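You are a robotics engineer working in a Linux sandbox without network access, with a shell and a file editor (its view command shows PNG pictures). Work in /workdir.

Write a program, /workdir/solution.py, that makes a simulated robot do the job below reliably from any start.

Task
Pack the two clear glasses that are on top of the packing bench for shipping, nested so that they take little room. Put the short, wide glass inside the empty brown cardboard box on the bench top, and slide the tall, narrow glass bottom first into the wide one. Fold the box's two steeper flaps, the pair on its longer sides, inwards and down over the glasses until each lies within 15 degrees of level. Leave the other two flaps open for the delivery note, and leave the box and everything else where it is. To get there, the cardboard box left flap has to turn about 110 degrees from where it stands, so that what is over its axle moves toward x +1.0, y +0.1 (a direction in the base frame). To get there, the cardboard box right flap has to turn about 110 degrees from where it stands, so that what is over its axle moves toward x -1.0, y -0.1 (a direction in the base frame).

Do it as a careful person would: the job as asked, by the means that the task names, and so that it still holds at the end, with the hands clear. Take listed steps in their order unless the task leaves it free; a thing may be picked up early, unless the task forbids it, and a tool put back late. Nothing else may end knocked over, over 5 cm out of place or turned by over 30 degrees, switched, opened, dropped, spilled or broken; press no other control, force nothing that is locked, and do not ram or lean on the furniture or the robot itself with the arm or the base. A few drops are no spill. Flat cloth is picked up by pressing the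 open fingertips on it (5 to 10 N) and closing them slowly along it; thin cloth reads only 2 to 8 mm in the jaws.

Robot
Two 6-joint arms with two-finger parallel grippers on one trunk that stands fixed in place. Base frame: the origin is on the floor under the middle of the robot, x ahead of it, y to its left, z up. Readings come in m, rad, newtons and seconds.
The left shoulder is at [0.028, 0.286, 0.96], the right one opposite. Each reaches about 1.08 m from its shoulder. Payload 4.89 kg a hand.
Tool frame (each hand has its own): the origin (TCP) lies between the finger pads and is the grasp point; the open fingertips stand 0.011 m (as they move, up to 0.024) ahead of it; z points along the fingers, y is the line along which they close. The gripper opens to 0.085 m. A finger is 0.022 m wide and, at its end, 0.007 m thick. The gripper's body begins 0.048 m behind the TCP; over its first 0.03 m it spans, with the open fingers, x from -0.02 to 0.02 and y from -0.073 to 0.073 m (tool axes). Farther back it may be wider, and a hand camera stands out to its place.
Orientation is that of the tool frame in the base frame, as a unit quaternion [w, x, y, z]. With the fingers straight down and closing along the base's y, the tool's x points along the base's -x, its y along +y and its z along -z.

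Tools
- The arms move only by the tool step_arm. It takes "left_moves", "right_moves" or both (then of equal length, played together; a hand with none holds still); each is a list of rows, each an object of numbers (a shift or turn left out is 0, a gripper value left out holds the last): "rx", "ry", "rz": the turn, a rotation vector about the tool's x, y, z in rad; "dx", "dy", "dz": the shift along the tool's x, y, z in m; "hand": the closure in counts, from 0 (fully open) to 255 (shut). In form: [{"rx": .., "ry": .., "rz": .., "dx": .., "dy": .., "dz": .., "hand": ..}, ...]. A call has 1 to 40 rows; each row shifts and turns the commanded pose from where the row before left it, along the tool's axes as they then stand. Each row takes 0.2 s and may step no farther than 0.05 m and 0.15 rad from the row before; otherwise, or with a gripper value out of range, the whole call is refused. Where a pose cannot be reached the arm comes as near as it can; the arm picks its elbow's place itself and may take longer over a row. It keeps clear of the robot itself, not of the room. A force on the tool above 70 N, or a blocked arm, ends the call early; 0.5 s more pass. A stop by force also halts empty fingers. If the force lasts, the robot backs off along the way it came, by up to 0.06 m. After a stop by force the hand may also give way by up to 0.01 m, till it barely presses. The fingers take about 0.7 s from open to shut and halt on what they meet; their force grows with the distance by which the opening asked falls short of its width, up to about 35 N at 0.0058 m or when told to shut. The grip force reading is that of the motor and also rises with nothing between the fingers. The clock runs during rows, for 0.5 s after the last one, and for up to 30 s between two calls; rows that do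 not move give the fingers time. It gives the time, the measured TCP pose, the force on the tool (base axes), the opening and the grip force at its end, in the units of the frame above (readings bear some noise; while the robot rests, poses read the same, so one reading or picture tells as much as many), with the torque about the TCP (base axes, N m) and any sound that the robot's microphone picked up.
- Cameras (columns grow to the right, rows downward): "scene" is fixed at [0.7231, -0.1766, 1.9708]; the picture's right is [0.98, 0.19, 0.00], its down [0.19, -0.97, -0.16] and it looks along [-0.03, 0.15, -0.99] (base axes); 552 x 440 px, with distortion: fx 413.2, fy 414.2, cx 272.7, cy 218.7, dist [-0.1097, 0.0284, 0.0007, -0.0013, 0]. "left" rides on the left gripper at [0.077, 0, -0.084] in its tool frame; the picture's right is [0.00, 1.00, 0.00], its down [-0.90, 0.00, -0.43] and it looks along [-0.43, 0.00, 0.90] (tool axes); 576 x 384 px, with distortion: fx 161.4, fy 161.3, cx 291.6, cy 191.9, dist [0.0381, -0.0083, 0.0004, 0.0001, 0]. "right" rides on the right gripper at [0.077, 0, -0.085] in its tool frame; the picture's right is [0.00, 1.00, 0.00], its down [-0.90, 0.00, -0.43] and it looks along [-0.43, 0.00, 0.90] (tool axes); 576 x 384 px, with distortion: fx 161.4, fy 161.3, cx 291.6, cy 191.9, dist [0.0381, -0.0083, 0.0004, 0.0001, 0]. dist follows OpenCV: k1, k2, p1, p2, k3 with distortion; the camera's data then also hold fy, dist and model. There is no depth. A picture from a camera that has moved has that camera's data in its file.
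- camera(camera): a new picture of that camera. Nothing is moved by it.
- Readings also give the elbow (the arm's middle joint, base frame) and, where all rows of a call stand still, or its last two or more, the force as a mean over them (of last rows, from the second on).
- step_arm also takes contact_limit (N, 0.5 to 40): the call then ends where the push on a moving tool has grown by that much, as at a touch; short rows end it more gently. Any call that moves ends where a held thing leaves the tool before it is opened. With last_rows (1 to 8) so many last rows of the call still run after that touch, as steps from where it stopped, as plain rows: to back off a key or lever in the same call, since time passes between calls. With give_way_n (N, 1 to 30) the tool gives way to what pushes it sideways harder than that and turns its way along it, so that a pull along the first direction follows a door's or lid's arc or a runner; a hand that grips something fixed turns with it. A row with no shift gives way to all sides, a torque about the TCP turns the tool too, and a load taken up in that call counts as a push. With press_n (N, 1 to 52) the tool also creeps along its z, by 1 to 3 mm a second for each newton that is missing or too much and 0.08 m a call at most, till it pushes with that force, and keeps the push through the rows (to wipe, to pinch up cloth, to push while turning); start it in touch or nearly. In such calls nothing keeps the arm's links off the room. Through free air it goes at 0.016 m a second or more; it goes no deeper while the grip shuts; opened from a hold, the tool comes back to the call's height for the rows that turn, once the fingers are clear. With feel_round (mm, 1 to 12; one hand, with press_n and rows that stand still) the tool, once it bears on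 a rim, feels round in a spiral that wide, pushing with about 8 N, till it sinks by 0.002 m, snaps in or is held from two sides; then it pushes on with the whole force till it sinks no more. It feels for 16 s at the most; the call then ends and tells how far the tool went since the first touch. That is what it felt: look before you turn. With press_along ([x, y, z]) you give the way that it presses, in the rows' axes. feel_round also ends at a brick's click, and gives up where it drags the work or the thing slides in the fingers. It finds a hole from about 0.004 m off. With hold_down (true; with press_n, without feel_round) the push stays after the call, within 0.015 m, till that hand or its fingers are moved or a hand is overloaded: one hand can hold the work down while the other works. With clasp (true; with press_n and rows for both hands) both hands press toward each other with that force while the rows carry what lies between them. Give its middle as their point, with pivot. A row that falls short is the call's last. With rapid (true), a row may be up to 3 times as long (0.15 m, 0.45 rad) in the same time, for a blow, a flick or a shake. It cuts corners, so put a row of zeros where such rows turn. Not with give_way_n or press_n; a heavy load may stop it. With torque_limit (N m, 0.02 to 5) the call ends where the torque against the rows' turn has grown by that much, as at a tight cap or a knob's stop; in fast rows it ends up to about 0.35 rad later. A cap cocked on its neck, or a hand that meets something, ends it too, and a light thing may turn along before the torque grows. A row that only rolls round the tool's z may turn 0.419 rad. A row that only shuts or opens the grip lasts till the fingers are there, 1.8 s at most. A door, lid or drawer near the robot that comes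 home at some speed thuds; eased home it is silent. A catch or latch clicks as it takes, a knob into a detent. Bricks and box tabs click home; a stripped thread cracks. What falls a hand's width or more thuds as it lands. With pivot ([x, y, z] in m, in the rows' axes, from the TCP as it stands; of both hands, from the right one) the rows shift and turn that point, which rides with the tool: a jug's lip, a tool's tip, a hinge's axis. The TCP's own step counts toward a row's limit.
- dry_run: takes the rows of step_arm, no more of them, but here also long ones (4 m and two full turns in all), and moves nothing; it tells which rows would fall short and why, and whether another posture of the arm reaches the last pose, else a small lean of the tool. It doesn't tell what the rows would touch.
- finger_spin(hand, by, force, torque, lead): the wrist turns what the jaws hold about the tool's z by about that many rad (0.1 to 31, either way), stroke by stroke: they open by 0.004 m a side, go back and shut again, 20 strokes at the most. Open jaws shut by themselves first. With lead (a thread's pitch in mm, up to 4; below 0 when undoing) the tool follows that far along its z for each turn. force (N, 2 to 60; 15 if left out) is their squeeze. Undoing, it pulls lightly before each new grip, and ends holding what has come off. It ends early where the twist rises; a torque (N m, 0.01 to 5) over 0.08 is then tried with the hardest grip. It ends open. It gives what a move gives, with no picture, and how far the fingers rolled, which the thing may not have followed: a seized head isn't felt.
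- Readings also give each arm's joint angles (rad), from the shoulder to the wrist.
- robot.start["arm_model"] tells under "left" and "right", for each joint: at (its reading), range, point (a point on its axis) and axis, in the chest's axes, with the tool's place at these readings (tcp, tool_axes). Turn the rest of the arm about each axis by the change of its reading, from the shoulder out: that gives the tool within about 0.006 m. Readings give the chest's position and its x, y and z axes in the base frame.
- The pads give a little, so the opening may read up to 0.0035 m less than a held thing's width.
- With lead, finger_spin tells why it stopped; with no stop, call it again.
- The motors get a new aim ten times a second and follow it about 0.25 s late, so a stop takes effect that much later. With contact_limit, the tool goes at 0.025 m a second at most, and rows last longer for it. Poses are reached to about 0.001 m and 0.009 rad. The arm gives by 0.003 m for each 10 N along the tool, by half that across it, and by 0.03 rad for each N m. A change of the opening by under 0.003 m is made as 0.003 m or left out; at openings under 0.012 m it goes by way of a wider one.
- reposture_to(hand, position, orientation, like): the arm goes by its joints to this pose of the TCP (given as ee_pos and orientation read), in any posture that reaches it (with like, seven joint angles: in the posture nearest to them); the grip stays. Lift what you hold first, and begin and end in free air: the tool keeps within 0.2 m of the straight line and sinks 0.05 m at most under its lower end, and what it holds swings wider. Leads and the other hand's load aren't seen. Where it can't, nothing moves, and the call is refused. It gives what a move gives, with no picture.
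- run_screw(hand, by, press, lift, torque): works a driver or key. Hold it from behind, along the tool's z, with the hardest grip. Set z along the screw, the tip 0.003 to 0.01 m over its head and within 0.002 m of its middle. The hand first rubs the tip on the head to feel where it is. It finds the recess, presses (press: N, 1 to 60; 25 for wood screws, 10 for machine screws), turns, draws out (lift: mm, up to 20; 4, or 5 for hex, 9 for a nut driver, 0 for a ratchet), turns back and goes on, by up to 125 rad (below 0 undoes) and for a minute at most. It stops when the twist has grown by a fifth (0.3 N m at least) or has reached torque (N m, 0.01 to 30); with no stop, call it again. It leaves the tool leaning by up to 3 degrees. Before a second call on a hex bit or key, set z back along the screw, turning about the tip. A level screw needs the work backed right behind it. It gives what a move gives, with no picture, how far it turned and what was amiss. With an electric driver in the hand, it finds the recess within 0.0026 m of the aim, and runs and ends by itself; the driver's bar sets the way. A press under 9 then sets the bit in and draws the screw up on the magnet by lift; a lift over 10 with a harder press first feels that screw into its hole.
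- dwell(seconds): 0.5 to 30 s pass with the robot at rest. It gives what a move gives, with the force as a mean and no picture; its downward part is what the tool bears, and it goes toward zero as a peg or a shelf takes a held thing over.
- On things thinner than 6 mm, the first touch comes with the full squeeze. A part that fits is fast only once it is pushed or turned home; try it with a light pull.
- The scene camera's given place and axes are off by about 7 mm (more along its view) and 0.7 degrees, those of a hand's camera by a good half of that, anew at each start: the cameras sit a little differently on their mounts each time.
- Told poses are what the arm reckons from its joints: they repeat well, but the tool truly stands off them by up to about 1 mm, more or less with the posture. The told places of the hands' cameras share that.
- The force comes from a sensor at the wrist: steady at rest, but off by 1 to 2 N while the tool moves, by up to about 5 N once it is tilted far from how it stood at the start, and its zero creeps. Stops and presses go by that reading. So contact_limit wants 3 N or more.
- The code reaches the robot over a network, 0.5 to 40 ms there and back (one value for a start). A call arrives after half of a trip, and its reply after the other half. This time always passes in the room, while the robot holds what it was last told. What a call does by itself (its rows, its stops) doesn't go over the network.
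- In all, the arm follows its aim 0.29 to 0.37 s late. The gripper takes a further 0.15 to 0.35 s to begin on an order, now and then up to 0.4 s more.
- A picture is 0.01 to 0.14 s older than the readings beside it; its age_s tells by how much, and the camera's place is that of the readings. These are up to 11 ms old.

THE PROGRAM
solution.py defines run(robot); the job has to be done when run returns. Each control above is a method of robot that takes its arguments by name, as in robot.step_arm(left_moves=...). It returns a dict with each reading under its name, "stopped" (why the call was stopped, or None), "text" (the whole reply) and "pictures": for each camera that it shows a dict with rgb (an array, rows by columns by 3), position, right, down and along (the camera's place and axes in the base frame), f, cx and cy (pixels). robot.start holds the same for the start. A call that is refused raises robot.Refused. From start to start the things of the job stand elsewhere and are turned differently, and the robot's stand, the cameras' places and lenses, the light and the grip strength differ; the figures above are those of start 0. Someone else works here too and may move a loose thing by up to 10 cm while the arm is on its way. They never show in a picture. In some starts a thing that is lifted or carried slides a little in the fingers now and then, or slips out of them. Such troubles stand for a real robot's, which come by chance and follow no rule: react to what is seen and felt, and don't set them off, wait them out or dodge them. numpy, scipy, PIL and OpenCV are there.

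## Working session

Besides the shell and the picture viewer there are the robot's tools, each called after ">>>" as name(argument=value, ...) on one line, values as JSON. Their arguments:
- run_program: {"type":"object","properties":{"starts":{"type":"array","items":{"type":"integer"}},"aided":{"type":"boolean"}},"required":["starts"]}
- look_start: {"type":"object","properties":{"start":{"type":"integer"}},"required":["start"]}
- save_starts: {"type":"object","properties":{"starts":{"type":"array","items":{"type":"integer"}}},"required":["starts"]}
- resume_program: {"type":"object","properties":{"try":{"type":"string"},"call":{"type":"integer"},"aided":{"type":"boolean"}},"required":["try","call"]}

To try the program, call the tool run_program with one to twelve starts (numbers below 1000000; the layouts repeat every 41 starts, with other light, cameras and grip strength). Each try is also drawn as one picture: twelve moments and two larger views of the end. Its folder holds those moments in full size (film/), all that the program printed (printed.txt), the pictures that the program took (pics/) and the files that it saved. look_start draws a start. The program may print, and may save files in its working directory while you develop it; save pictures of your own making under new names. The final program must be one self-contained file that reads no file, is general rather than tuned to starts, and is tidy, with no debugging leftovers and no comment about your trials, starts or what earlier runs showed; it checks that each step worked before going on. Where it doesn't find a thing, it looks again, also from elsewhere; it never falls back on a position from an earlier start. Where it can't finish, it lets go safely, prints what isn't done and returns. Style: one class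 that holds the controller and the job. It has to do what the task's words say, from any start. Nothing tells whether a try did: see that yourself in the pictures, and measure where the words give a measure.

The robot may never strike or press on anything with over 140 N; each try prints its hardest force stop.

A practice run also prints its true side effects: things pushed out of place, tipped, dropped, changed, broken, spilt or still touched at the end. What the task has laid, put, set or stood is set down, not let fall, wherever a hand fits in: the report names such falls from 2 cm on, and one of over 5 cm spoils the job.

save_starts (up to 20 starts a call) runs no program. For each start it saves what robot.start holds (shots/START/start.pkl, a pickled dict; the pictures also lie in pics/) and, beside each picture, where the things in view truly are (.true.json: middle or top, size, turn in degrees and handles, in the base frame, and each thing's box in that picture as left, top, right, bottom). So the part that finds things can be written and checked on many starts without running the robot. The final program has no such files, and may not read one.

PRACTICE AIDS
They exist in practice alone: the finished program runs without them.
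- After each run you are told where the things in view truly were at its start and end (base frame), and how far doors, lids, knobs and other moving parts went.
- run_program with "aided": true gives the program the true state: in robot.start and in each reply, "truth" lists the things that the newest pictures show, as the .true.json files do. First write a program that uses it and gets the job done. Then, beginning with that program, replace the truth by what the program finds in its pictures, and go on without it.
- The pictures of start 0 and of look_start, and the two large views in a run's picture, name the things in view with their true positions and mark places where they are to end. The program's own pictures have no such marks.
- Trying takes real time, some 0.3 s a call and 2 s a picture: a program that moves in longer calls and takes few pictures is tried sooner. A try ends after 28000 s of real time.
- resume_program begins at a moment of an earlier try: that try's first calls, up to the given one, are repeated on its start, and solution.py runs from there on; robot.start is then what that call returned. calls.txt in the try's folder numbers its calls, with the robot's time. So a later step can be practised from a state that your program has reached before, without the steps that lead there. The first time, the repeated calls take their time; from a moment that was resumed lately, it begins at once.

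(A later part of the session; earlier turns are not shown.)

```bash
cd /workdir; cat dev/p3_move.py dev/p4_stub.py dev/p5_job.py; cat dev/offl.py dev/base.py
```

```text
    # ---------------------------------------------------------------- motion

    def measured_pose(self, hand):
        w, x, y, z = self.state[hand + "_orientation"]
        return np.array(self.state[hand + "_ee_pos"]), Rotation.from_quat([x, y, z, w]).as_matrix()

    def gap(self, hand):
        gap = self.state[hand + "_finger_gap"]
        return 0 if gap < 0.005 else min(gap, OPEN_GAP)

    def send(self, hand, poses, **options):
        """Step through the poses, one row each; False if the robot stopped on the way."""
        for first in range(0, len(poses), 40):
            position, axes = self.aim[hand]
            rows = []
            for next_position, next_axes in poses[first:first + 40]:
                step = (*(next_position - position) @ axes,
                        *Rotation.from_matrix(axes.T @ next_axes).as_rotvec())
                rows.append(dict(zip(("dx", "dy", "dz", "rx", "ry", "rz"), map(float, step))))
                position, axes = next_position, next_axes
            self.state = self.robot.step_arm(**{hand + "_moves": rows}, **options)
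            read_position, read_axes = self.measured_pose(hand)
            shift, turn = read_position - position, Rotation.from_matrix(axes.T @ read_axes).as_rotvec()
            astray = np.linalg.norm(shift) > 0.005 or np.linalg.norm(turn) > 0.03
            print('DBG   send', hand, len(rows), 't', self.state['t'], (shift * 1e3).round(1), (turn * 1e3).round(1), self.state[hand + '_ft_force'], self.state[hand + '_finger_gap'], (self.state['stopped'] or '')[:110], [l for l in self.state['text'].split('\n') if 'sound' in l or 'heard' in l or 'short' in l])
            # Readings are noisy, so the aim only leans towards them unless the arm fell behind.
            position = position + shift * (1 if astray or self.state["stopped"] else 0.3)
            turn *= 1 if np.linalg.norm(turn) > 0.012 else 0.2
            self.aim[hand] = position, axes @ Rotation.from_rotvec(turn).as_matrix()
            if astray or self.state["stopped"]:
                return False
        return True

    def slide(self, hand, goal, step=0.01, **options):
        """Move the tool along a straight line without turning it."""
        position, axes = self.aim[hand]
        count = int(np.linalg.norm(goal - position) / step) + 1
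        return self.send(hand, [(point, axes) for point in np.linspace(position, goal, count + 1)[1:]],
                         **options)

    def rise(self, hand, height):
        """Lift the tool straight up, as far as the arm reaches."""
        position, axes = self.aim[hand]
        goals = position + np.linspace(0, height, 12)[:, None] * UP
        reachable = self.inverse(hand, goals, axes)[1] > 0.002
        return self.slide(hand, goals[max(reachable.sum() - 1, 0)])

    def follow(self, hand, path, clear):
        """Follow dense joint angles, the more slowly the nearer things are."""
        positions, axes, _ = self.forward(hand, path)
        pace = np.clip(0.6 * clear[1:], 0.01, 0.03 if self.held else 0.04)
        turns = Rotation.from_matrix(np.swapaxes(axes[:-1], 1, 2) @ axes[1:]).magnitude()
        rows = np.r_[0, np.cumsum(np.maximum.reduce(
            [np.linalg.norm(np.diff(positions, axis=0), axis=1) / pace, turns / 0.11,
             np.abs(np.diff(path, axis=0)).max(1) / 0.12]) + 1e-9)]
        marks = np.linspace(0, rows[-1], int(rows[-1]) + 2)[1:]
        joints = vec(*(np.interp(marks, rows, angles) for angles in path.T))
        return self.send(hand, list(zip(*self.forward(hand, joints)[:2])))

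    def travel(self, hand, goal, look_before=None):
        """Go to joint angles round all obstacles; False if that didn't come off.

        With look_before, pause that far from the goal and go on only if nothing has moved.
        """
        found = self.route(hand, goal, self.gap(hand))
        if found is None:
            print('DBG no route')
            return False
        path, clear = found
        print('DBG  route', hand, 'clear', (clear[[0, clear.argmin(), -1]] * 1e3).round(1))
        if look_before is not None:
            positions = self.forward(hand, path)[0]
            far = np.flatnonzero(np.linalg.norm(positions - positions[-1], axis=1) > look_before)
            pause = far[-1] if len(far) else 0
            if pause > 0 and not self.follow(hand, path[:pause + 1], clear[:pause + 1]):
                return False
            if self.glance(hand):
                return False
            path, clear = path[pause:], clear[pause:]
        return self.follow(hand, path, clear)

    def set_fingers(self, hand, closure):
        self.state = self.robot.step_arm(**{hand + "_moves": [{"hand": closure}]})

    def park(self, hand):
        """Swing an arm out to its side, clear of the other arm and of the scene camera's view."""
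        for _ in range(3):
            joints = self.inverse(hand, *self.aim[hand])[0]
            if np.abs(joints - PARKED)[:5].max() < 0.05:
                return
            self.travel(hand, np.r_[PARKED[:5], np.clip(joints[5], -2.6, 2.6)])
        raise RuntimeError(f"the {hand} arm finds no way back to its side")

    def make_way(self, hand):
        self.park(HANDS[hand == HANDS[0]])

    # ---------------------------------------------------------------- stub sight

    def picture(self, name):
        import pickle
        reply = self.robot.camera(camera=name)
        self.count = getattr(self, 'count', 0) + 1
        pic = dict(reply['pictures'][name]); pic['rgb'] = cv2.imencode('.png', pic['rgb'])[1]
        pickle.dump(dict(name=name, pic=pic, truth=reply.get('truth'), state={k: v for k, v in self.state.items() if k != 'pictures'}, aim=self.aim,
                         held=None if self.held is None else (self.held.glass.name, self.held.tilt, self.held.foot), tag=self.tag), open(f'snap{self.count:03d}_{name}.pkl', 'wb'))
        self.truth = reply['truth']
        return reply['pictures'][name]

    def read_truth(self):
        moved = False
        for t in self.truth:
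            if t['name'] == 'cardboard box':
                box = np.array([*t['centre'][:2], np.radians(t['yaw'])])
                if self.box is not None and np.linalg.norm(box[:2] - self.box[:2]) > .005: moved = True; print('DBG box moved', self.box, box)
                self.box = box
            for side, n in ((-1, 'left'), (1, 'right')):
                if t['name'] == f'cardboard box {n} flap':
                    self.flaps[side] = np.radians(t['now'])
            for glass, n in ((WIDE, 'tea glass'), (TALL, 'drinking glass')):
                if t['name'] == n:
                    if self.held is not None and self.held.glass is glass:
                        p, R = self.aim[self.hand]; up = R @ [np.sin(self.held.tilt), 0, -np.cos(self.held.tilt)]
                        d = np.array(t['centre']) - (p + R @ self.held.foot + up * glass.height / 2)
                        print('DBG   held off', (d * 1e3).round(1), 'tilt', t['tilt'], np.degrees(np.arccos(min(1, up[2]))).round(1))
                        continue
                    foot = np.array([*t['centre'][:2], t['foot_top_z'][0]])
                    if t['tilt'] > 5: print('DBG TILTED', t)
                    if glass in self.feet and np.linalg.norm(foot - self.feet[glass]) > .005: moved = True; print('DBG glass moved', n, self.feet[glass], foot)
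                    self.feet[glass] = foot
        return moved

    def glance(self, hand, tag='glance'):
        self.hand = hand; self.tag = tag
        self.picture(hand); moved = self.read_truth()
        if tag == 'glance':
            self.picture('scene'); moved |= self.read_truth()
        return moved

    def survey(self):
        self.tag = 'survey'
        self.make_way('right')
        self.picture('scene'); self.read_truth()
        goal = self.inverse('right', np.array([0.68, self.box[1] - 0.2, 1.2]), self.tool_axes(0.9, 0.65))[0]
        self.travel('right', goal)
        self.glance('right', 'survey')

    def free_spots(self):
        spots = grid(np.arange(0.68, 0.9, 0.025), np.arange(-0.36, 0.0, 0.025), [BENCH_TOP])
        return spots[self.room_distance(spots + 0.05 * UP) > 0.06]

    # ---------------------------------------------------------------- the job

    def holds(self, hand, glass):
        return abs(self.state[hand + "_finger_gap"] - 2 * glass.radius) < 0.006

    def is_packed(self, glass):
        if glass not in self.feet:
            return False
        u, v, _ = self.box_coordinates(self.feet[glass])
        inside = abs(u) < HALF_U and abs(v) < HALF_V
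        if glass is WIDE:
            return inside
        return inside and np.linalg.norm((self.feet[TALL] - self.feet[WIDE])[:2]) < 0.012

    def pick(self, hand, grip, heading):
        """Take a standing glass and lift it a little; False if it has to be tried afresh."""
        glass = grip.glass
        self.make_way(hand)
        position, axes = self.grip_pose(grip, self.feet[glass], heading)
        if not self.travel(hand, self.inverse(hand, position + HOVER * UP, axes)[0], 0.11):
            return False
        if self.glance(hand, 'hover'):
            return False
        position, axes = self.grip_pose(grip, self.feet[glass], heading)
        self.send(hand, [(position + HOVER * UP, axes)])
        if self.slide(hand, position, 0.005, contact_limit=4):
            self.set_fingers(hand, 255)
            if self.holds(hand, glass):
                self.held = grip
                del self.feet[glass]
                self.glance(hand, 'gripped')
                self.rise(hand, HOVER)
                return True
            self.set_fingers(hand, 0)
        self.rise(hand, HOVER)
        return False

    def destination(self, hand, relay):
        """Foot point and heading for the held glass, in the box or else on the bench."""
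        if not relay:
            feet, margins, headings = self.targets(hand, [self.held])
            if margins.max() > 0:
                print('DBG  destination', margins.max().round(4), np.round(self.box_coordinates(feet[margins.argmax()]), 3))
                return feet[margins.argmax()], headings[margins.argmax(), 0]
        spots, onward, _ = self.relay_spots(self.held.glass)
        margins, headings = self.stances(hand, [self.held], spots)
        way = np.linalg.norm(spots - self.aim[hand][0], axis=1)
        best = (np.minimum(margins[:, 0], onward) - 0.005 * way).argmax()
        print('DBG  relay spot', spots[best], margins[best].round(4), onward[best].round(4))
        return spots[best], headings[best, 0]

    def put(self, hand, relay):
        """Carry the held glass to its place and set it down there."""
        glass = self.held.glass
        for _ in range(5):
            if not self.holds(hand, glass):
                print('DBG LOST')
                self.held = None
                self.set_fingers(hand, 0)
                self.glance(hand)
                return
            foot, heading = self.destination(hand, relay)
            nesting = foot[2] > BOX_FLOOR + 0.005
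            position, axes = self.grip_pose(self.held, foot, heading)
            above = position + (self.nesting_rise() if nesting else HOVER) * UP
            pause = 0.1 if foot[2] < BOX_FLOOR else 0.16 if nesting else 0.22
            if not self.travel(hand, self.inverse(hand, above, axes)[0], pause):
                continue
            if self.glance(hand, 'above'):
                continue
            if self.slide(hand, position + 0.015 * UP, 0.005, contact_limit=4):
                self.slide(hand, position - 0.012 * UP, 0.002, contact_limit=4)
            height = self.aim[hand][0][2] - position[2]
            print('DBG  touch at', height)
            if not self.holds(hand, glass):
                continue
            if height > 0.02:
                self.slide(hand, above)
                continue
            self.set_fingers(hand, 0)
            self.held = None
            self.feet[glass] = foot
            self.rise(hand, HOVER)
            self.glance(hand, 'released')
            return
        raise RuntimeError(f"the {glass.name} couldn't be set down")

    def pack(self, glass):
        for _ in range(10):
            if glass not in self.feet:
                self.survey()
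            if self.is_packed(glass):
                return
            hand, grip, heading, relay = self.plan_transfer(glass)
            if self.pick(hand, grip, heading):
                self.put(hand, relay)
        raise RuntimeError(f"the {glass.name} isn't in its place")

    def fold(self, side):
        for _ in range(4):
            if self.flaps[side] < FOLDED_ENOUGH:
                return
            plans = {hand: self.plan_fold(hand, side) for hand in HANDS}
            out = {hand: self.inverse(hand, *self.aim[hand])[0][0] > PARKED[0] + 0.05 for hand in HANDS}
            hand = max(HANDS, key=lambda each: min(plans[each][0], 0.02) + 0.002 * out[each])
            margin, positions, axes = plans[hand]
            print('DBG fold', side, hand, {h: round(p[0], 4) for h, p in plans.items()})
            self.make_way(hand)
            if self.gap(hand) > 0:
                self.set_fingers(hand, 255)
            if not self.travel(hand, self.inverse(hand, positions[0], axes[0])[0], 0.1):
                continue
            self.follow(hand, self.inverse(hand, positions, axes)[0], np.zeros(len(positions)))
            self.flaps[side] = FOLDED
            self.rise(hand, 0.05)
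            self.glance(hand)
            print('DBG flaps', {k: np.degrees(v).round(1) for k, v in self.flaps.items()})
        raise RuntimeError("a steep flap doesn't lie level")

    def run(self):
        try:
            self.survey()
            for glass in (WIDE, TALL):
                self.pack(glass)
            for side in sorted(SIDES, key=lambda each: each * np.cos(self.box[2])):
                self.fold(side)
            for hand in HANDS:
                self.park(hand)
            self.tag = 'end'; self.picture('scene')
            print('DONE')
        except (RuntimeError, self.robot.Refused) as trouble:
            print("Not done:", trouble)


def run(robot):
    GlassPacker(robot).run()
import pickle,json,time,sys,types
import numpy as np
def load(parts=('p1_head','p2_kin'),extra=''):
    src=''.join(open(f'/workdir/dev/{p}.py').read() for p in parts)+extra
    m=types.ModuleType('m'); exec(compile(src,'sol','exec'),m.__dict__); return m
MP='''    def measured_pose(self, hand):
        w, x, y, z = self.state[hand + "_orientation"]
        return np.array(self.state[hand + "_ee_pos"]), Rotation.from_quat([x, y, z, w]).as_matrix()
'''
def truth(s):
    T={}
    for c in ['scene','left','right']:
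        for t in json.load(open(f'/workdir/shots/{s}/pics/000_{c}.true.json'))['things']: T.setdefault(t['name'],t)
    return T
def packer(m,s,settruth=True):
    r=types.SimpleNamespace(start=pickle.load(open(f'/workdir/shots/{s}/start.pkl','rb')))
    g=m.GlassPacker(r); T=truth(s)
    if settruth:
        b=T['cardboard box']; g.box=np.array([*b['centre'][:2],np.radians(b['yaw'])])
        g.feet={m.WIDE:np.array([*T['tea glass']['centre'][:2],.82]),m.TALL:np.array([*T['drinking glass']['centre'][:2],.82])}
    return g
import numpy as np, cv2, pickle, time, json
from scipy.spatial.transform import Rotation as Rot, Slerp
UP=np.array([0,0,1.])
def unit(v): return v/np.linalg.norm(v,axis=-1,keepdims=True)
def dot(a,b): return (a*b).sum(-1)
def ik(hand,p,R):
    m=np.array([1,-1. if hand=='left' else 1,1])
    p=np.asarray(p)*m; x=R[...,0]*m; z=R[...,2]*m
    b=np.array([.06,-.42,.96])
    c=p-.242*z-b
    rho=np.hypot(c[...,0],c[...,1])
    q1=np.arctan2(c[...,1],c[...,0])-np.arcsin(np.clip(.134/rho,-1,1))
    o=np.zeros_like(q1)
    r=np.stack([np.cos(q1),np.sin(q1),o],-1); l=np.stack([-np.sin(q1),np.cos(q1),o],-1)
    w=unit(np.cross(z,l))
    a=c-.1*w
    h,v=dot(a,r),a[...,2]
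    d=np.hypot(h,v)
    q4=np.arccos(np.clip((d*d-.425**2-.392**2)/(2*.425*.392),-1,1))
    q2=np.arctan2(h,v)-np.arctan2(.392*np.sin(q4),.425+.392*np.cos(q4))
    psi=np.arctan2(-w[...,2],dot(w,r))
    q5=q2+q4-psi
    q6=np.arccos(dot(z,l))
    q7=np.arctan2(dot(x,np.cross(z,-w)),dot(x,-w))
    return np.stack([q1,q2,o,q4,q5,q6,q7],-1),.817-d
def tool(az,tilt,top=True):
    """fingers lean toward azimuth az by tilt; camera on far side if top"""
    z=np.array([np.sin(tilt)*np.cos(az),np.sin(tilt)*np.sin(az),-np.cos(tilt)])
    x=np.array([np.cos(tilt)*np.cos(az),np.cos(tilt)*np.sin(az),np.sin(tilt)])*(1 if top else -1)
    return np.stack([x,np.cross(z,x),z],-1)
def pose(s,h):
    q=s[h+'_orientation']; return np.array(s[h+'_ee_pos']),Rot.from_quat(list(q[1:])+[q[0]]).as_matrix()
def project(cam,P):
    P=np.asarray(P,float)-cam['position']
    z=P@cam['along']; x=P@cam['right']/z; y=P@cam['down']/z
    k1,k2,p1,p2,k3=cam['dist']; r2=x*x+y*y; g=1+k1*r2+k2*r2*r2
    return np.stack([cam['f']*(x*g+2*p1*x*y+p2*(r2+2*x*x))+cam['cx'],cam['fy']*(y*g+p1*(r2+2*y*y)+2*p2*x*y)+cam['cy']],-1)
def rays(cam,uv):
    K=np.array([[cam['f'],0,cam['cx']],[0,cam['fy'],cam['cy']],[0,0,1]])
    n=cv2.undistortPointsIter(np.asarray(uv,float).reshape(-1,1,2),K,np.array(cam['dist']),None,None,(3,50,1e-9)).reshape(-1,2)
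    return n[:,:1]*cam['right']+n[:,1:]*cam['down']+cam['along']
def hit(cam,uv,z):
    d=rays(cam,uv); return cam['position']+d*((z-cam['position'][2])/d[:,2:])
class C:
    def __init__(s,robot): s.r=robot; s.s=robot.start; s.n=0
    def pose(s,h): return pose(s.s,h)
    def path(s,h,poses,step=.04,turn=.12,hand=None,**kw):
        p,R=s.pose(h); rows=[]
        for P,Q in poses:
            P=np.array(P,float)
            rv=Rot.from_matrix(R.T@Q).as_rotvec()
            n=max(1,int(np.ceil(max(np.linalg.norm(P-p)/step,np.linalg.norm(rv)/turn))))
            dp=(P-p)/n
            for i in range(n):
                d=R.T@dp; r=dict(zip(('dx','dy','dz','rx','ry','rz'),map(float,list(d)+list(rv/n))))
                if hand is not None: r['hand']=hand
                rows.append(r); R=R@Rot.from_rotvec(rv/n).as_matrix()
            p=P
        for i in range(0,len(rows),40):
            s.s=s.r.step_arm(**{h+'_moves':rows[i:i+40]},**kw)
            if s.s['stopped']: print('STOP',s.s['stopped']); break
        p2,R2=s.pose(h)
        print(h,'t',s.s['t'],'err',((p2-p)*1000).round(1),Rot.from_matrix(R2@R.T).as_rotvec().round(4),'F',s.s[h+'_ft_force'],'q',s.s[h+'_joint angles'],'pics',list(s.s.get('pictures',{})))
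        return s.s
    def grip(s,h,v):
        s.s=s.r.step_arm(**{h+'_moves':[{'hand':v}]}); print('grip',s.s[h+'_finger_gap'],s.s[h+'_gripper_force'],s.s['t']); return s.s
    def snap(s,cam,tag=''):
        o=s.r.camera(camera=cam); pic=o['pictures'][cam]
        pickle.dump({'pic':pic,'state':{k:v for k,v in s.s.items() if k!='pictures'},'truth':o.get('truth')},open(f'snap{s.n:02d}_{cam}{tag}.pkl','wb')); s.n+=1
        return o
```

```bash
cd /workdir; ls runs/004_start3 | head -80; cut -c1-200 runs/004_start3/printed.txt | grep -v "send" | head -120
```

```text
calls.txt
film
film.png
pics
printed.txt
snap001_scene.pkl
snap002_right.pkl
snap003_right.pkl
snap004_scene.pkl
snap005_right.pkl
snap006_right.pkl
snap007_right.pkl
snap008_scene.pkl
snap009_right.pkl
snap010_right.pkl
snap011_left.pkl
snap012_scene.pkl
snap013_left.pkl
snap014_left.pkl
snap015_left.pkl
snap016_scene.pkl
snap017_left.pkl
snap018_left.pkl
snap019_left.pkl
snap020_scene.pkl
snap021_left.pkl
snap022_scene.pkl
snap023_right.pkl
snap024_scene.pkl
snap025_right.pkl
snap026_scene.pkl
snap027_scene.pkl
solution.py
DBG  route left clear [226. 115. 115.]
DBG  route right clear [214.5 131.7 131.7]
DBG transfer short wide glass right tilt 10.0 value 0.0218 pick 0.0286 relay False
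DBG  route right clear [131.9  16.7  16.7]
DBG   held off [-0.1  1.  -0.2] tilt 0 0.1
DBG  destination 0.0218 [ 0.     0.041 -0.169]
DBG  route right clear [35.  27.8 27.8]
DBG   held off [ 0.1  1.1 -1. ] tilt 13 13.3
DBG   held off [ 0.1  1.1 -1. ] tilt 13 13.3
DBG   held off [ 0.4  0.6 -1. ] tilt 0 0.1
DBG  touch at 0.0029479899287354616
DBG transfer tall narrow glass left tilt 20.0 value 0.0241 pick 0.0259 relay False
DBG  route right clear [ 17.3  17.3 115. ]
DBG  route left clear [114.9  26.9  26.9]
DBG   held off [ 0.  -0.1  0.3] tilt 0 0.1
DBG  destination 0.0241 [-0.     0.042 -0.155]
DBG  route left clear [35. 17. 17.]
DBG   held off [ 0.2 -0.7  0.6] tilt 11 11.1
DBG   held off [ 0.2 -0.7 -0.4] tilt 11 11.1
DBG   held off [ 0.1 -1.   0.3] tilt 0 0.0
DBG  touch at -0.0009053326680095175
DBG fold 1 left {'right': np.float64(0.0258), 'left': np.float64(0.0327)}
DBG  route left clear [10.8 10.8 12.4]
DBG flaps {-1: np.float64(25.1), 1: np.float64(-87.8)}
DBG fold -1 right {'right': np.float64(0.0293), 'left': np.float64(0.0172)}
DBG  route left clear [ 51.2  51.2 115. ]
DBG  route right clear [114.8  11.8  11.8]
DBG flaps {-1: np.float64(-87.9), 1: np.float64(-90.0)}
DBG  route right clear [ 51.2  51.2 115. ]
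DONE
```

View /workdir/runs/004_start3/film.png

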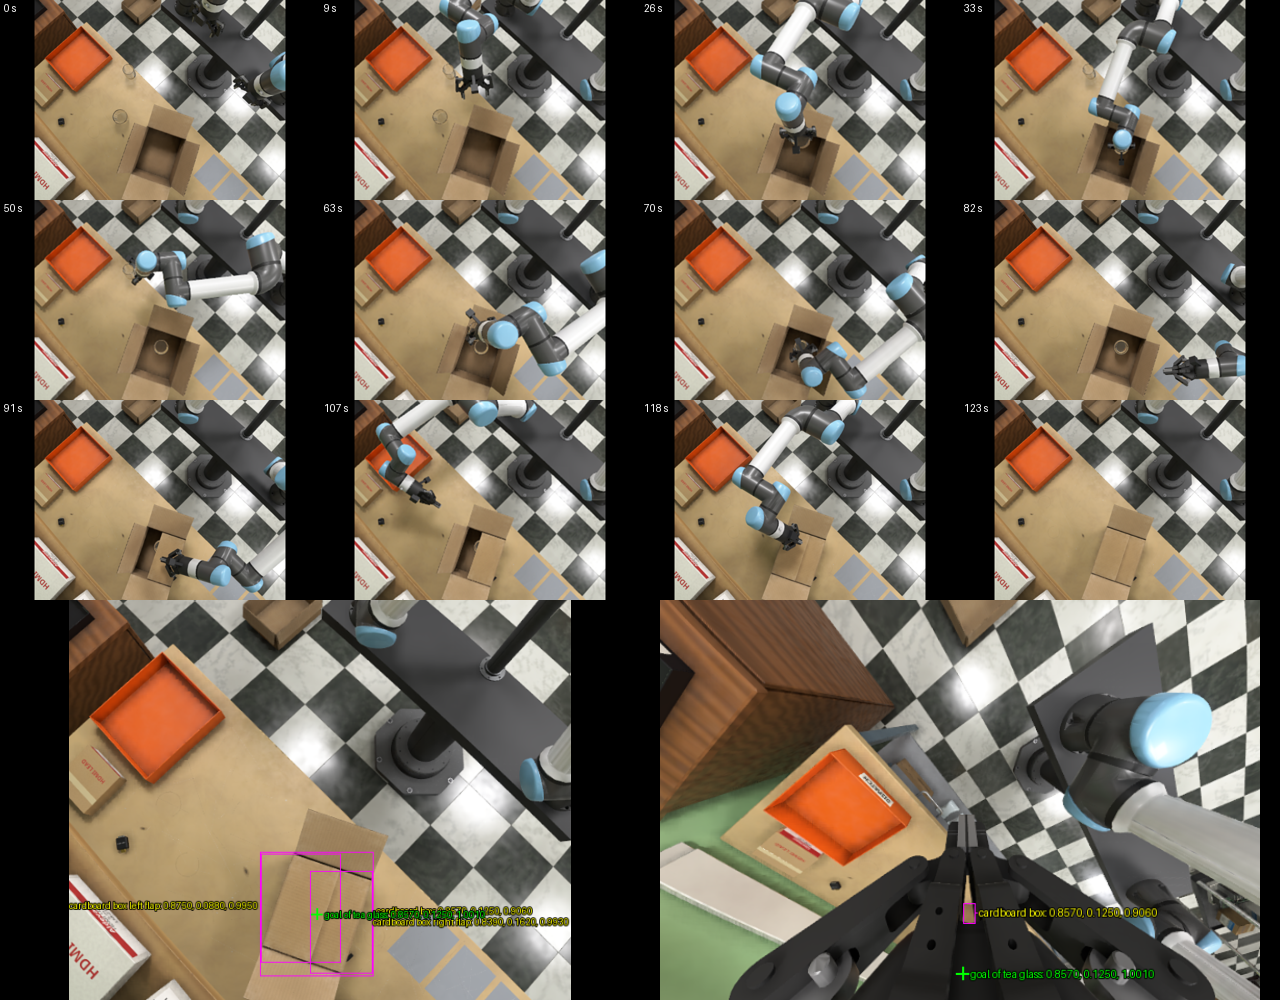

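>>> run_program(starts=[1,2,5,6,8,9,10,11,12,13,14,15], aided=true)

```text
start 1: the program ran to its end; ended at 162 s after 85 calls; force stops 0; side effects: none; picture: runs/005_start1/film.png
truly, at the start (base frame, m): tea glass middle [0.984, -0.326, 0.866], turned 168.0 degrees; cardboard box middle [0.756, 0.173, 0.906], turned -122.0 degrees; drinking glass middle [0.706, -0.302, 0.879], turned 160.0 degrees; cardboard box left flap middle [0.823, 0.282, 1.048], turned to 25.0 degrees (shut -90.0, open 60.0); cardboard box right flap middle [0.689, 0.064, 1.048], turned to 25.0 degrees (shut -90.0, open 60.0); cardboard box front flap middle [0.607, 0.264, 1.027], turned to 60.0 degrees (shut -90.0, open 60.0)
truly, at the end (base frame, m): cardboard box middle [0.756, 0.173, 0.906], turned -122.0 degrees; cardboard box left flap middle [0.778, 0.208, 0.995], turned to -87.9 degrees (shut -90.0, open 60.0); cardboard box right flap middle [0.735, 0.138, 0.993], turned to -90.0 degrees (shut -90.0, open 60.0); cardboard box front flap middle [0.607, 0.264, 1.027], turned to 60.0 degrees (shut -90.0, open 60.0)
truly, parts that move: cardboard box left flap turns from -90 (shut) to 60 (open) degrees: 25 at the start, -87.9 to 25.1 on the way, -87.9 at the end; cardboard box right flap turns from -90 (shut) to 60 (open) degrees: 25 at the start, -90 to 25 on the way, -90 at the end; cardboard box front flap turns from -90 (shut) to 60 (open) degrees: 60 at the start, 60 to 60 on the way, 60 at the end; cardboard box back flap turns from -90 (shut) to 60 (open) degrees: 60 at the start, 60 to 60 on the way, 60 at the end; hire remotes drawer slides from 0 (shut) to 312 (open) mm: 0 at the start, 0 to 0 on the way, 0 at the end; brackets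 drawer slides from 0 (shut) to 312 (open) mm: 0 at the start, 0 to 0 on the way, 0 at the end; bag sealer arm turns from 36 (shut) to 0 (open) degrees: 36 at the start, 36 to 36 on the way, 36 at the end
  0.3] [-2.  -5.9  1.7] [0.7, -1.4, 0.9] 0.0853  []
DBG   send left 4 t 89.4 [ 0.2 -0.5 -0.1] [-3.3 -0.  -1.8] [0.7, -1.0, 0.8] 0.0853  []
DBG   send left 1 t 90.4 [ 0.3 -0.3  0. ] [-3.3 -0.  -1.8] [0.8, -1.0, 0.8] 0.0853  []
DBG   send left 9 t 92.8 [-0.1  0.3 -0.5] [-2.6 -0.  -1.5] [0.5, -1.4, 1.0] 0.0853  []
DBG   held off [ 0.1 -0.   0.1] tilt 0 0.1
DBG   send left 5 t 96.7 [-0.8  0.1 -0.5] [-2.1 -0.  -1.2] [0.7, -1.0, -2.1] 0.062  []
DBG  destination 0.0246 [ 0.001  0.001 -0.155]
DBG  route left clear [35. 17. 17.]
DBG   send left 40 t 105.7 [-0.2 -0.4  1.2] [-2.7 -0.9 -3.8] [0.3, -0.4, -1.9] 0.062  []
DBG   send left 12 t 108.8 [-0.3 -0.3  1.1] [ 2.1 -1.3  0.4] [-0.1, -0.4, -1.3] 0.062  []
DBG   held off [ 0.8 -0.7  1. ] tilt 7 6.5
DBG   held off [ 0.8 -0.7  0. ] tilt 7 6.5
DBG   send left 7 t 110.9 [-0.4 -0.   0.4] [-4.7  1.1 -4.4] [-0.2, -0.7, -1.2] 0.062  []
DBG   held off [ 0.2 -1.   0.9] tilt 0 0.1
DBG   send left 17 t 115.1 [-0.1  0.7  0.4] [-3.8  0.9 -3.5] [0.0, -0.7, -1.4] 0.062  []
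DBG   send left 14 t 117.7 [-0.7  0.9 11.8] [-1.7 -0.8 -2.5] [0.5, -0.8, 1.4] 0.062 stopped in row 11 (left hand): the force on the tool changed by as much as was asked; the commanded pose now l []
DBG  touch at -0.0001696158141768489
DBG   send left 5 t 120.7 [-0.2 -0.5  0.6] [-1.4 -0.6 -2. ] [0.2, -0.8, 0.0] 0.0853  []
DBG fold 1 left {'right': np.float64(0.0339), 'left': np.float64(0.0309)}
DBG  route left clear [11.9 11.9 11.9]
DBG   send left 34 t 132.2 [-0.1 -1.3 -0.3] [-0.4  1.6  0.3] [0.1, -0.1, 0.0] 0.0  []
DBG   send left 5 t 133.9 [ 0.4 -0.1 -0.3] [ 2.6 -2.7 -1.7] [-0.1, -1.0, -0.2] 0.0  []
DBG   send left 20 t 138.6 [-0.3 -0.2  0.3] [ 0.2  3.8 -3. ] [0.3, -1.3, 0.5] 0.0  []
DBG   send left 6 t 140.5 [-0.   0.1  0.2] [ 0.7  0.8 -1.1] [0.4, -0.5, -0.4] 0.0  []
DBG flaps {-1: np.float64(25.1), 1: np.float64(-87.6)}
DBG fold -1 left {'right': np.float64(-0.0014), 'left': np.float64(0.0327)}
DBG  route left clear [51. 12. 12.]
DBG   send left 32 t 149.1 [ 0.6 -0.7  0.3] [-1.8  2.6  0.5] [-0.6, -2.4, 1.6] 0.0  []
DBG   send left 7 t 151.2 [ 0.  -0.4  0.3] [ 2.2  0.1 -0.8] [-0.7, -2.1, 1.4] 0.0  []
DBG   send left 21 t 156.1 [-0.3  0.   0.2] [ 3.8  0.6 -0.6] [0.0, -0.9, 1.4] 0.0  ['heard: thud']
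DBG   send left 6 t 158.0 [0.  0.1 0.7] [ 2.2 -2.  -0.4] [-0.5, -1.2, 0.4] 0.0  []
DBG flaps {-1: np.float64(-87.9), 1: np.float64(-90.0)}
DBG  route left clear [ 51.5  51.5 115. ]
DBG   send left 16 t 162.3 [0.6 1.  0.5] [ 2.3 -0.5  2.8] [0.9, 0.0, 0.3] 0.0  []
DONE

start 2: the program ran to its end; ended at 171 s after 88 calls; force stops 0; side effects: none; picture: runs/005_start2/film.png
truly, at the start (base frame, m): tea glass middle [0.984, -0.118, 0.866], turned 13.0 degrees; cardboard box middle [0.803, 0.092, 0.906], turned -115.0 degrees; drinking glass middle [0.816, -0.197, 0.879], turned 152.0 degrees; cardboard box left flap middle [0.858, 0.208, 1.048], turned to 25.0 degrees (shut -90.0, open 60.0); cardboard box right flap middle [0.748, -0.024, 1.048], turned to 25.0 degrees (shut -90.0, open 60.0); cardboard box front flap middle [0.645, 0.167, 1.027], turned to 60.0 degrees (shut -90.0, open 60.0)
truly, at the end (base frame, m): cardboard box middle [0.803, 0.092, 0.906], turned -115.0 degrees; cardboard box left flap middle [0.821, 0.129, 0.995], turned to -87.9 degrees (shut -90.0, open 60.0); cardboard box right flap middle [0.785, 0.055, 0.993], turned to -90.0 degrees (shut -90.0, open 60.0)
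truly, parts that move: cardboard box left flap turns from -90 (shut) to 60 (open) degrees: 25 at the start, -87.9 to 25.1 on the way, -87.9 at the end; cardboard box right flap turns from -90 (shut) to 60 (open) degrees: 25 at the start, -90 to 25 on the way, -90 at the end; cardboard box front flap turns from -90 (shut) to 60 (open) degrees: 60 at the start, 60 to 60 on the way, 60 at the end; cardboard box back flap turns from -90 (shut) to 60 (open) degrees: 60 at the start, 60 to 60 on the way, 60 at the end; brackets drawer slides from 0 (shut) to 312 (open) mm: 0 at the start, 0 to 0 on the way, 0 at the end; hire remotes drawer slides from 0 (shut) to 312 (open) mm: 0 at the start, 0 to 0 on the way, 0 at the end; bag sealer arm turns from 36 (shut) to 0 (open) degrees: 36 at the start, 36 to 36 on the way, 36 at the end; packing tape drawer slides from 0 (shut) to 312 (open) mm: 0 at the start, 0 to 0 on the way, 0 at the end
ght 5 t 104.8 [-0.4  1.3 -1.3] [-0.  -1.  -3.3] [-0.7, -0.1, 0.8] 0.0853  []
DBG   send right 1 t 105.7 [-0.4  1.2  0.2] [-2.5 -2.2 -3.7] [-0.5, -0.3, 1.0] 0.0853  []
DBG   send right 9 t 108.1 [-1.1  1.1 -0.3] [-2.  -1.8 -2.9] [-0.3, 0.2, 1.0] 0.0853  []
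DBG   held off [0.3 0.7 0.1] tilt 0 0.1
DBG   send right 5 t 111.9 [-0.6 -0.1 -0.1] [-1.6 -1.4 -2.4] [-0.6, -0.2, -1.0] 0.0626  []
DBG  destination 0.0203 [-0.     0.    -0.155]
DBG  route right clear [35. 17. 17.]
DBG   send right 19 t 116.7 [-0.1  0.9  0.3] [ 1.4 -3.2 -2.1] [0.2, -0.7, -1.0] 0.0626  []
DBG   held off [-0.5 -0.9  0.2] tilt 14 13.8
DBG   held off [-0.5 -0.9  0.2] tilt 14 13.8
DBG   send right 7 t 119.1 [ 0.1  0.6 -0.1] [ 1.3 -0.2  1.6] [-0.5, -0.6, -0.8] 0.0626  []
DBG   held off [-1.  -1.2  0. ] tilt 0 0.0
DBG   send right 17 t 123.2 [-0.6  0.2  0.3] [ 2.3 -1.7  1.4] [0.0, -0.2, -1.4] 0.0626  []
DBG   send right 14 t 125.9 [-0.1  0.7 11.9] [ 0.2 -2.6  0.9] [-0.3, 0.0, 0.8] 0.0626 stopped in row 11 (right hand): the force on the tool changed by as much as was asked; the commanded pose now  []
DBG  touch at -0.00013339833320213934
DBG   send right 5 t 128.9 [-0.4 -0.2 -0.3] [ 0.2 -2.1  0.8] [0.0, -0.3, -0.1] 0.0853  []
DBG fold 1 right {'right': np.float64(0.0342), 'left': np.float64(0.0317)}
DBG  route right clear [11.3 11.3 12.3]
DBG   send right 15 t 136.2 [-0.6 -1.1 -0.3] [0.9 1.8 1.6] [-1.8, -1.1, -0.1] 0.0  []
DBG   send right 8 t 138.5 [ 0.  -0.3  0.4] [0.6 2.1 4.3] [-2.3, -1.2, 0.1] 0.0  []
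DBG   send right 20 t 143.1 [-0.3  0.4 -0.2] [ 2.3  2.7 -1.8] [-0.6, -1.3, 0.4] 0.0  []
DBG   send right 6 t 144.9 [ 0.1 -0.2 -0.6] [ 1.9  2.2 -1.4] [0.2, -0.3, -0.2] 0.0  []
DBG flaps {-1: np.float64(25.1), 1: np.float64(-87.9)}
DBG fold -1 left {'right': np.float64(0.007), 'left': np.float64(0.0309)}
DBG  route right clear [ 51.  51. 115.]
DBG   send right 21 t 151.1 [-1.3  1.4  0.1] [1.8 5.3 5.2] [0.4, 0.2, 0.3] 0.0  []
DBG  route left clear [115.4  12.4  12.4]
DBG   send left 19 t 157.9 [ 0.1 -0.  -1.3] [ 6.1  1.9 -4.7] [-4.5, 1.3, 2.6] 0.0  []
DBG   send left 5 t 159.6 [-0.2  0.5 -1.8] [-0.   1.3 -2.5] [-5.1, 2.4, 2.6] 0.0  []
DBG   send left 20 t 164.2 [ 0.3  0.2 -0.5] [-0.1 -2.  -2.6] [-1.4, 0.1, 2.4] 0.0  ['heard: thud']
DBG   send left 6 t 166.0 [-0.4  0.7 -0.4] [ 1.9 -0.1 -1.5] [-2.5, 1.6, 1.5] 0.0  []
DBG flaps {-1: np.float64(-87.9), 1: np.float64(-90.0)}
DBG  route left clear [ 51.  51. 115.]
DBG   send left 17 t 170.7 [-0.  -0.8  1.9] [ 1.5  2.4 -0.7] [0.8, 1.1, -0.5] 0.0  []
DONE

start 5: the program ran to its end; ended at 160 s after 85 calls; force stops 0; side effects: none; picture: runs/005_start5/film.png
truly, at the start (base frame, m): tea glass middle [0.835, -0.12, 0.866], turned -165.0 degrees; cardboard box middle [0.884, 0.155, 0.906], turned 179.0 degrees; drinking glass middle [0.642, -0.159, 0.879], turned 76.0 degrees; cardboard box left flap middle [1.012, 0.153, 1.048], turned to 25.0 degrees (shut -90.0, open 60.0); cardboard box right flap middle [0.756, 0.157, 1.048], turned to 25.0 degrees (shut -90.0, open 60.0); cardboard box back flap middle [0.881, -0.019, 1.027], turned to 60.0 degrees (shut -90.0, open 60.0)
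truly, at the end (base frame, m): cardboard box middle [0.884, 0.155, 0.906], turned 179.0 degrees; cardboard box left flap middle [0.925, 0.154, 0.995], turned to -87.7 degrees (shut -90.0, open 60.0); cardboard box right flap middle [0.843, 0.156, 0.993], turned to -89.8 degrees (shut -90.0, open 60.0)
truly, parts that move: cardboard box left flap turns from -90 (shut) to 60 (open) degrees: 25 at the start, -87.7 to 25.1 on the way, -87.7 at the end; cardboard box right flap turns from -90 (shut) to 60 (open) degrees: 25 at the start, -89.8 to 25 on the way, -89.8 at the end; cardboard box back flap turns from -90 (shut) to 60 (open) degrees: 60 at the start, 60 to 60 on the way, 60 at the end; brackets drawer slides from 0 (shut) to 312 (open) mm: 0 at the start, 0 to 0 on the way, 0 at the end; hire remotes drawer slides from 0 (shut) to 312 (open) mm: 0 at the start, 0 to 0 on the way, 0 at the end; cardboard box front flap turns from -90 (shut) to 60 (open) degrees: 60 at the start, 60 to 60 on the way, 60 at the end; bag sealer arm turns from 36 (shut) to 0 (open) degrees: 36 at the start, 36 to 36 on the way, 36 at the end
ilt 5.0 value 0.0248 pick 0.0289 relay False
DBG  route left clear [23.7 23.7 27.9]
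DBG   send left 38 t 94.0 [-0.5  0.   0.7] [-0.2 -3.8 -2.8] [0.7, 0.7, 0.3] 0.0851  []
DBG   send left 4 t 95.5 [-0.9  0.2  0.4] [-2.1  5.1  3.2] [1.0, 0.0, 0.3] 0.0851  []
DBG   send left 1 t 96.3 [-0.8  0.2  0.4] [-2.2  3.1  1.2] [1.1, 0.1, 0.1] 0.0851  []
DBG   send left 9 t 98.8 [-0.1  0.2 -0.5] [-1.7  2.5  1. ] [0.3, -0.1, 0.5] 0.0851  []
DBG   held off [-0.  -0.   0.1] tilt 0 0.1
DBG   send left 5 t 102.5 [-0.4  0.1 -0.6] [-3.6 -1.9  0.7] [0.3, 0.0, -1.9] 0.0625  []
DBG  destination 0.0248 [ 0.012 -0.003 -0.155]
DBG  route left clear [35. 17. 17.]
DBG   send left 21 t 107.8 [ 0.7 -0.1 -0. ] [-0.5 -2.2 -3. ] [0.6, 0.6, -1.6] 0.0619  []
DBG   held off [ 0.   0.3 -0.2] tilt 10 10.3
DBG   held off [ 0.   0.3 -1.2] tilt 10 10.3
DBG   send left 7 t 109.9 [-0.3  0.4 -0.4] [ 3.4  0.6 -0.7] [0.7, -0.2, -1.5] 0.0619  []
DBG   held off [ 0.1 -0.2 -0.9] tilt 1 0.0
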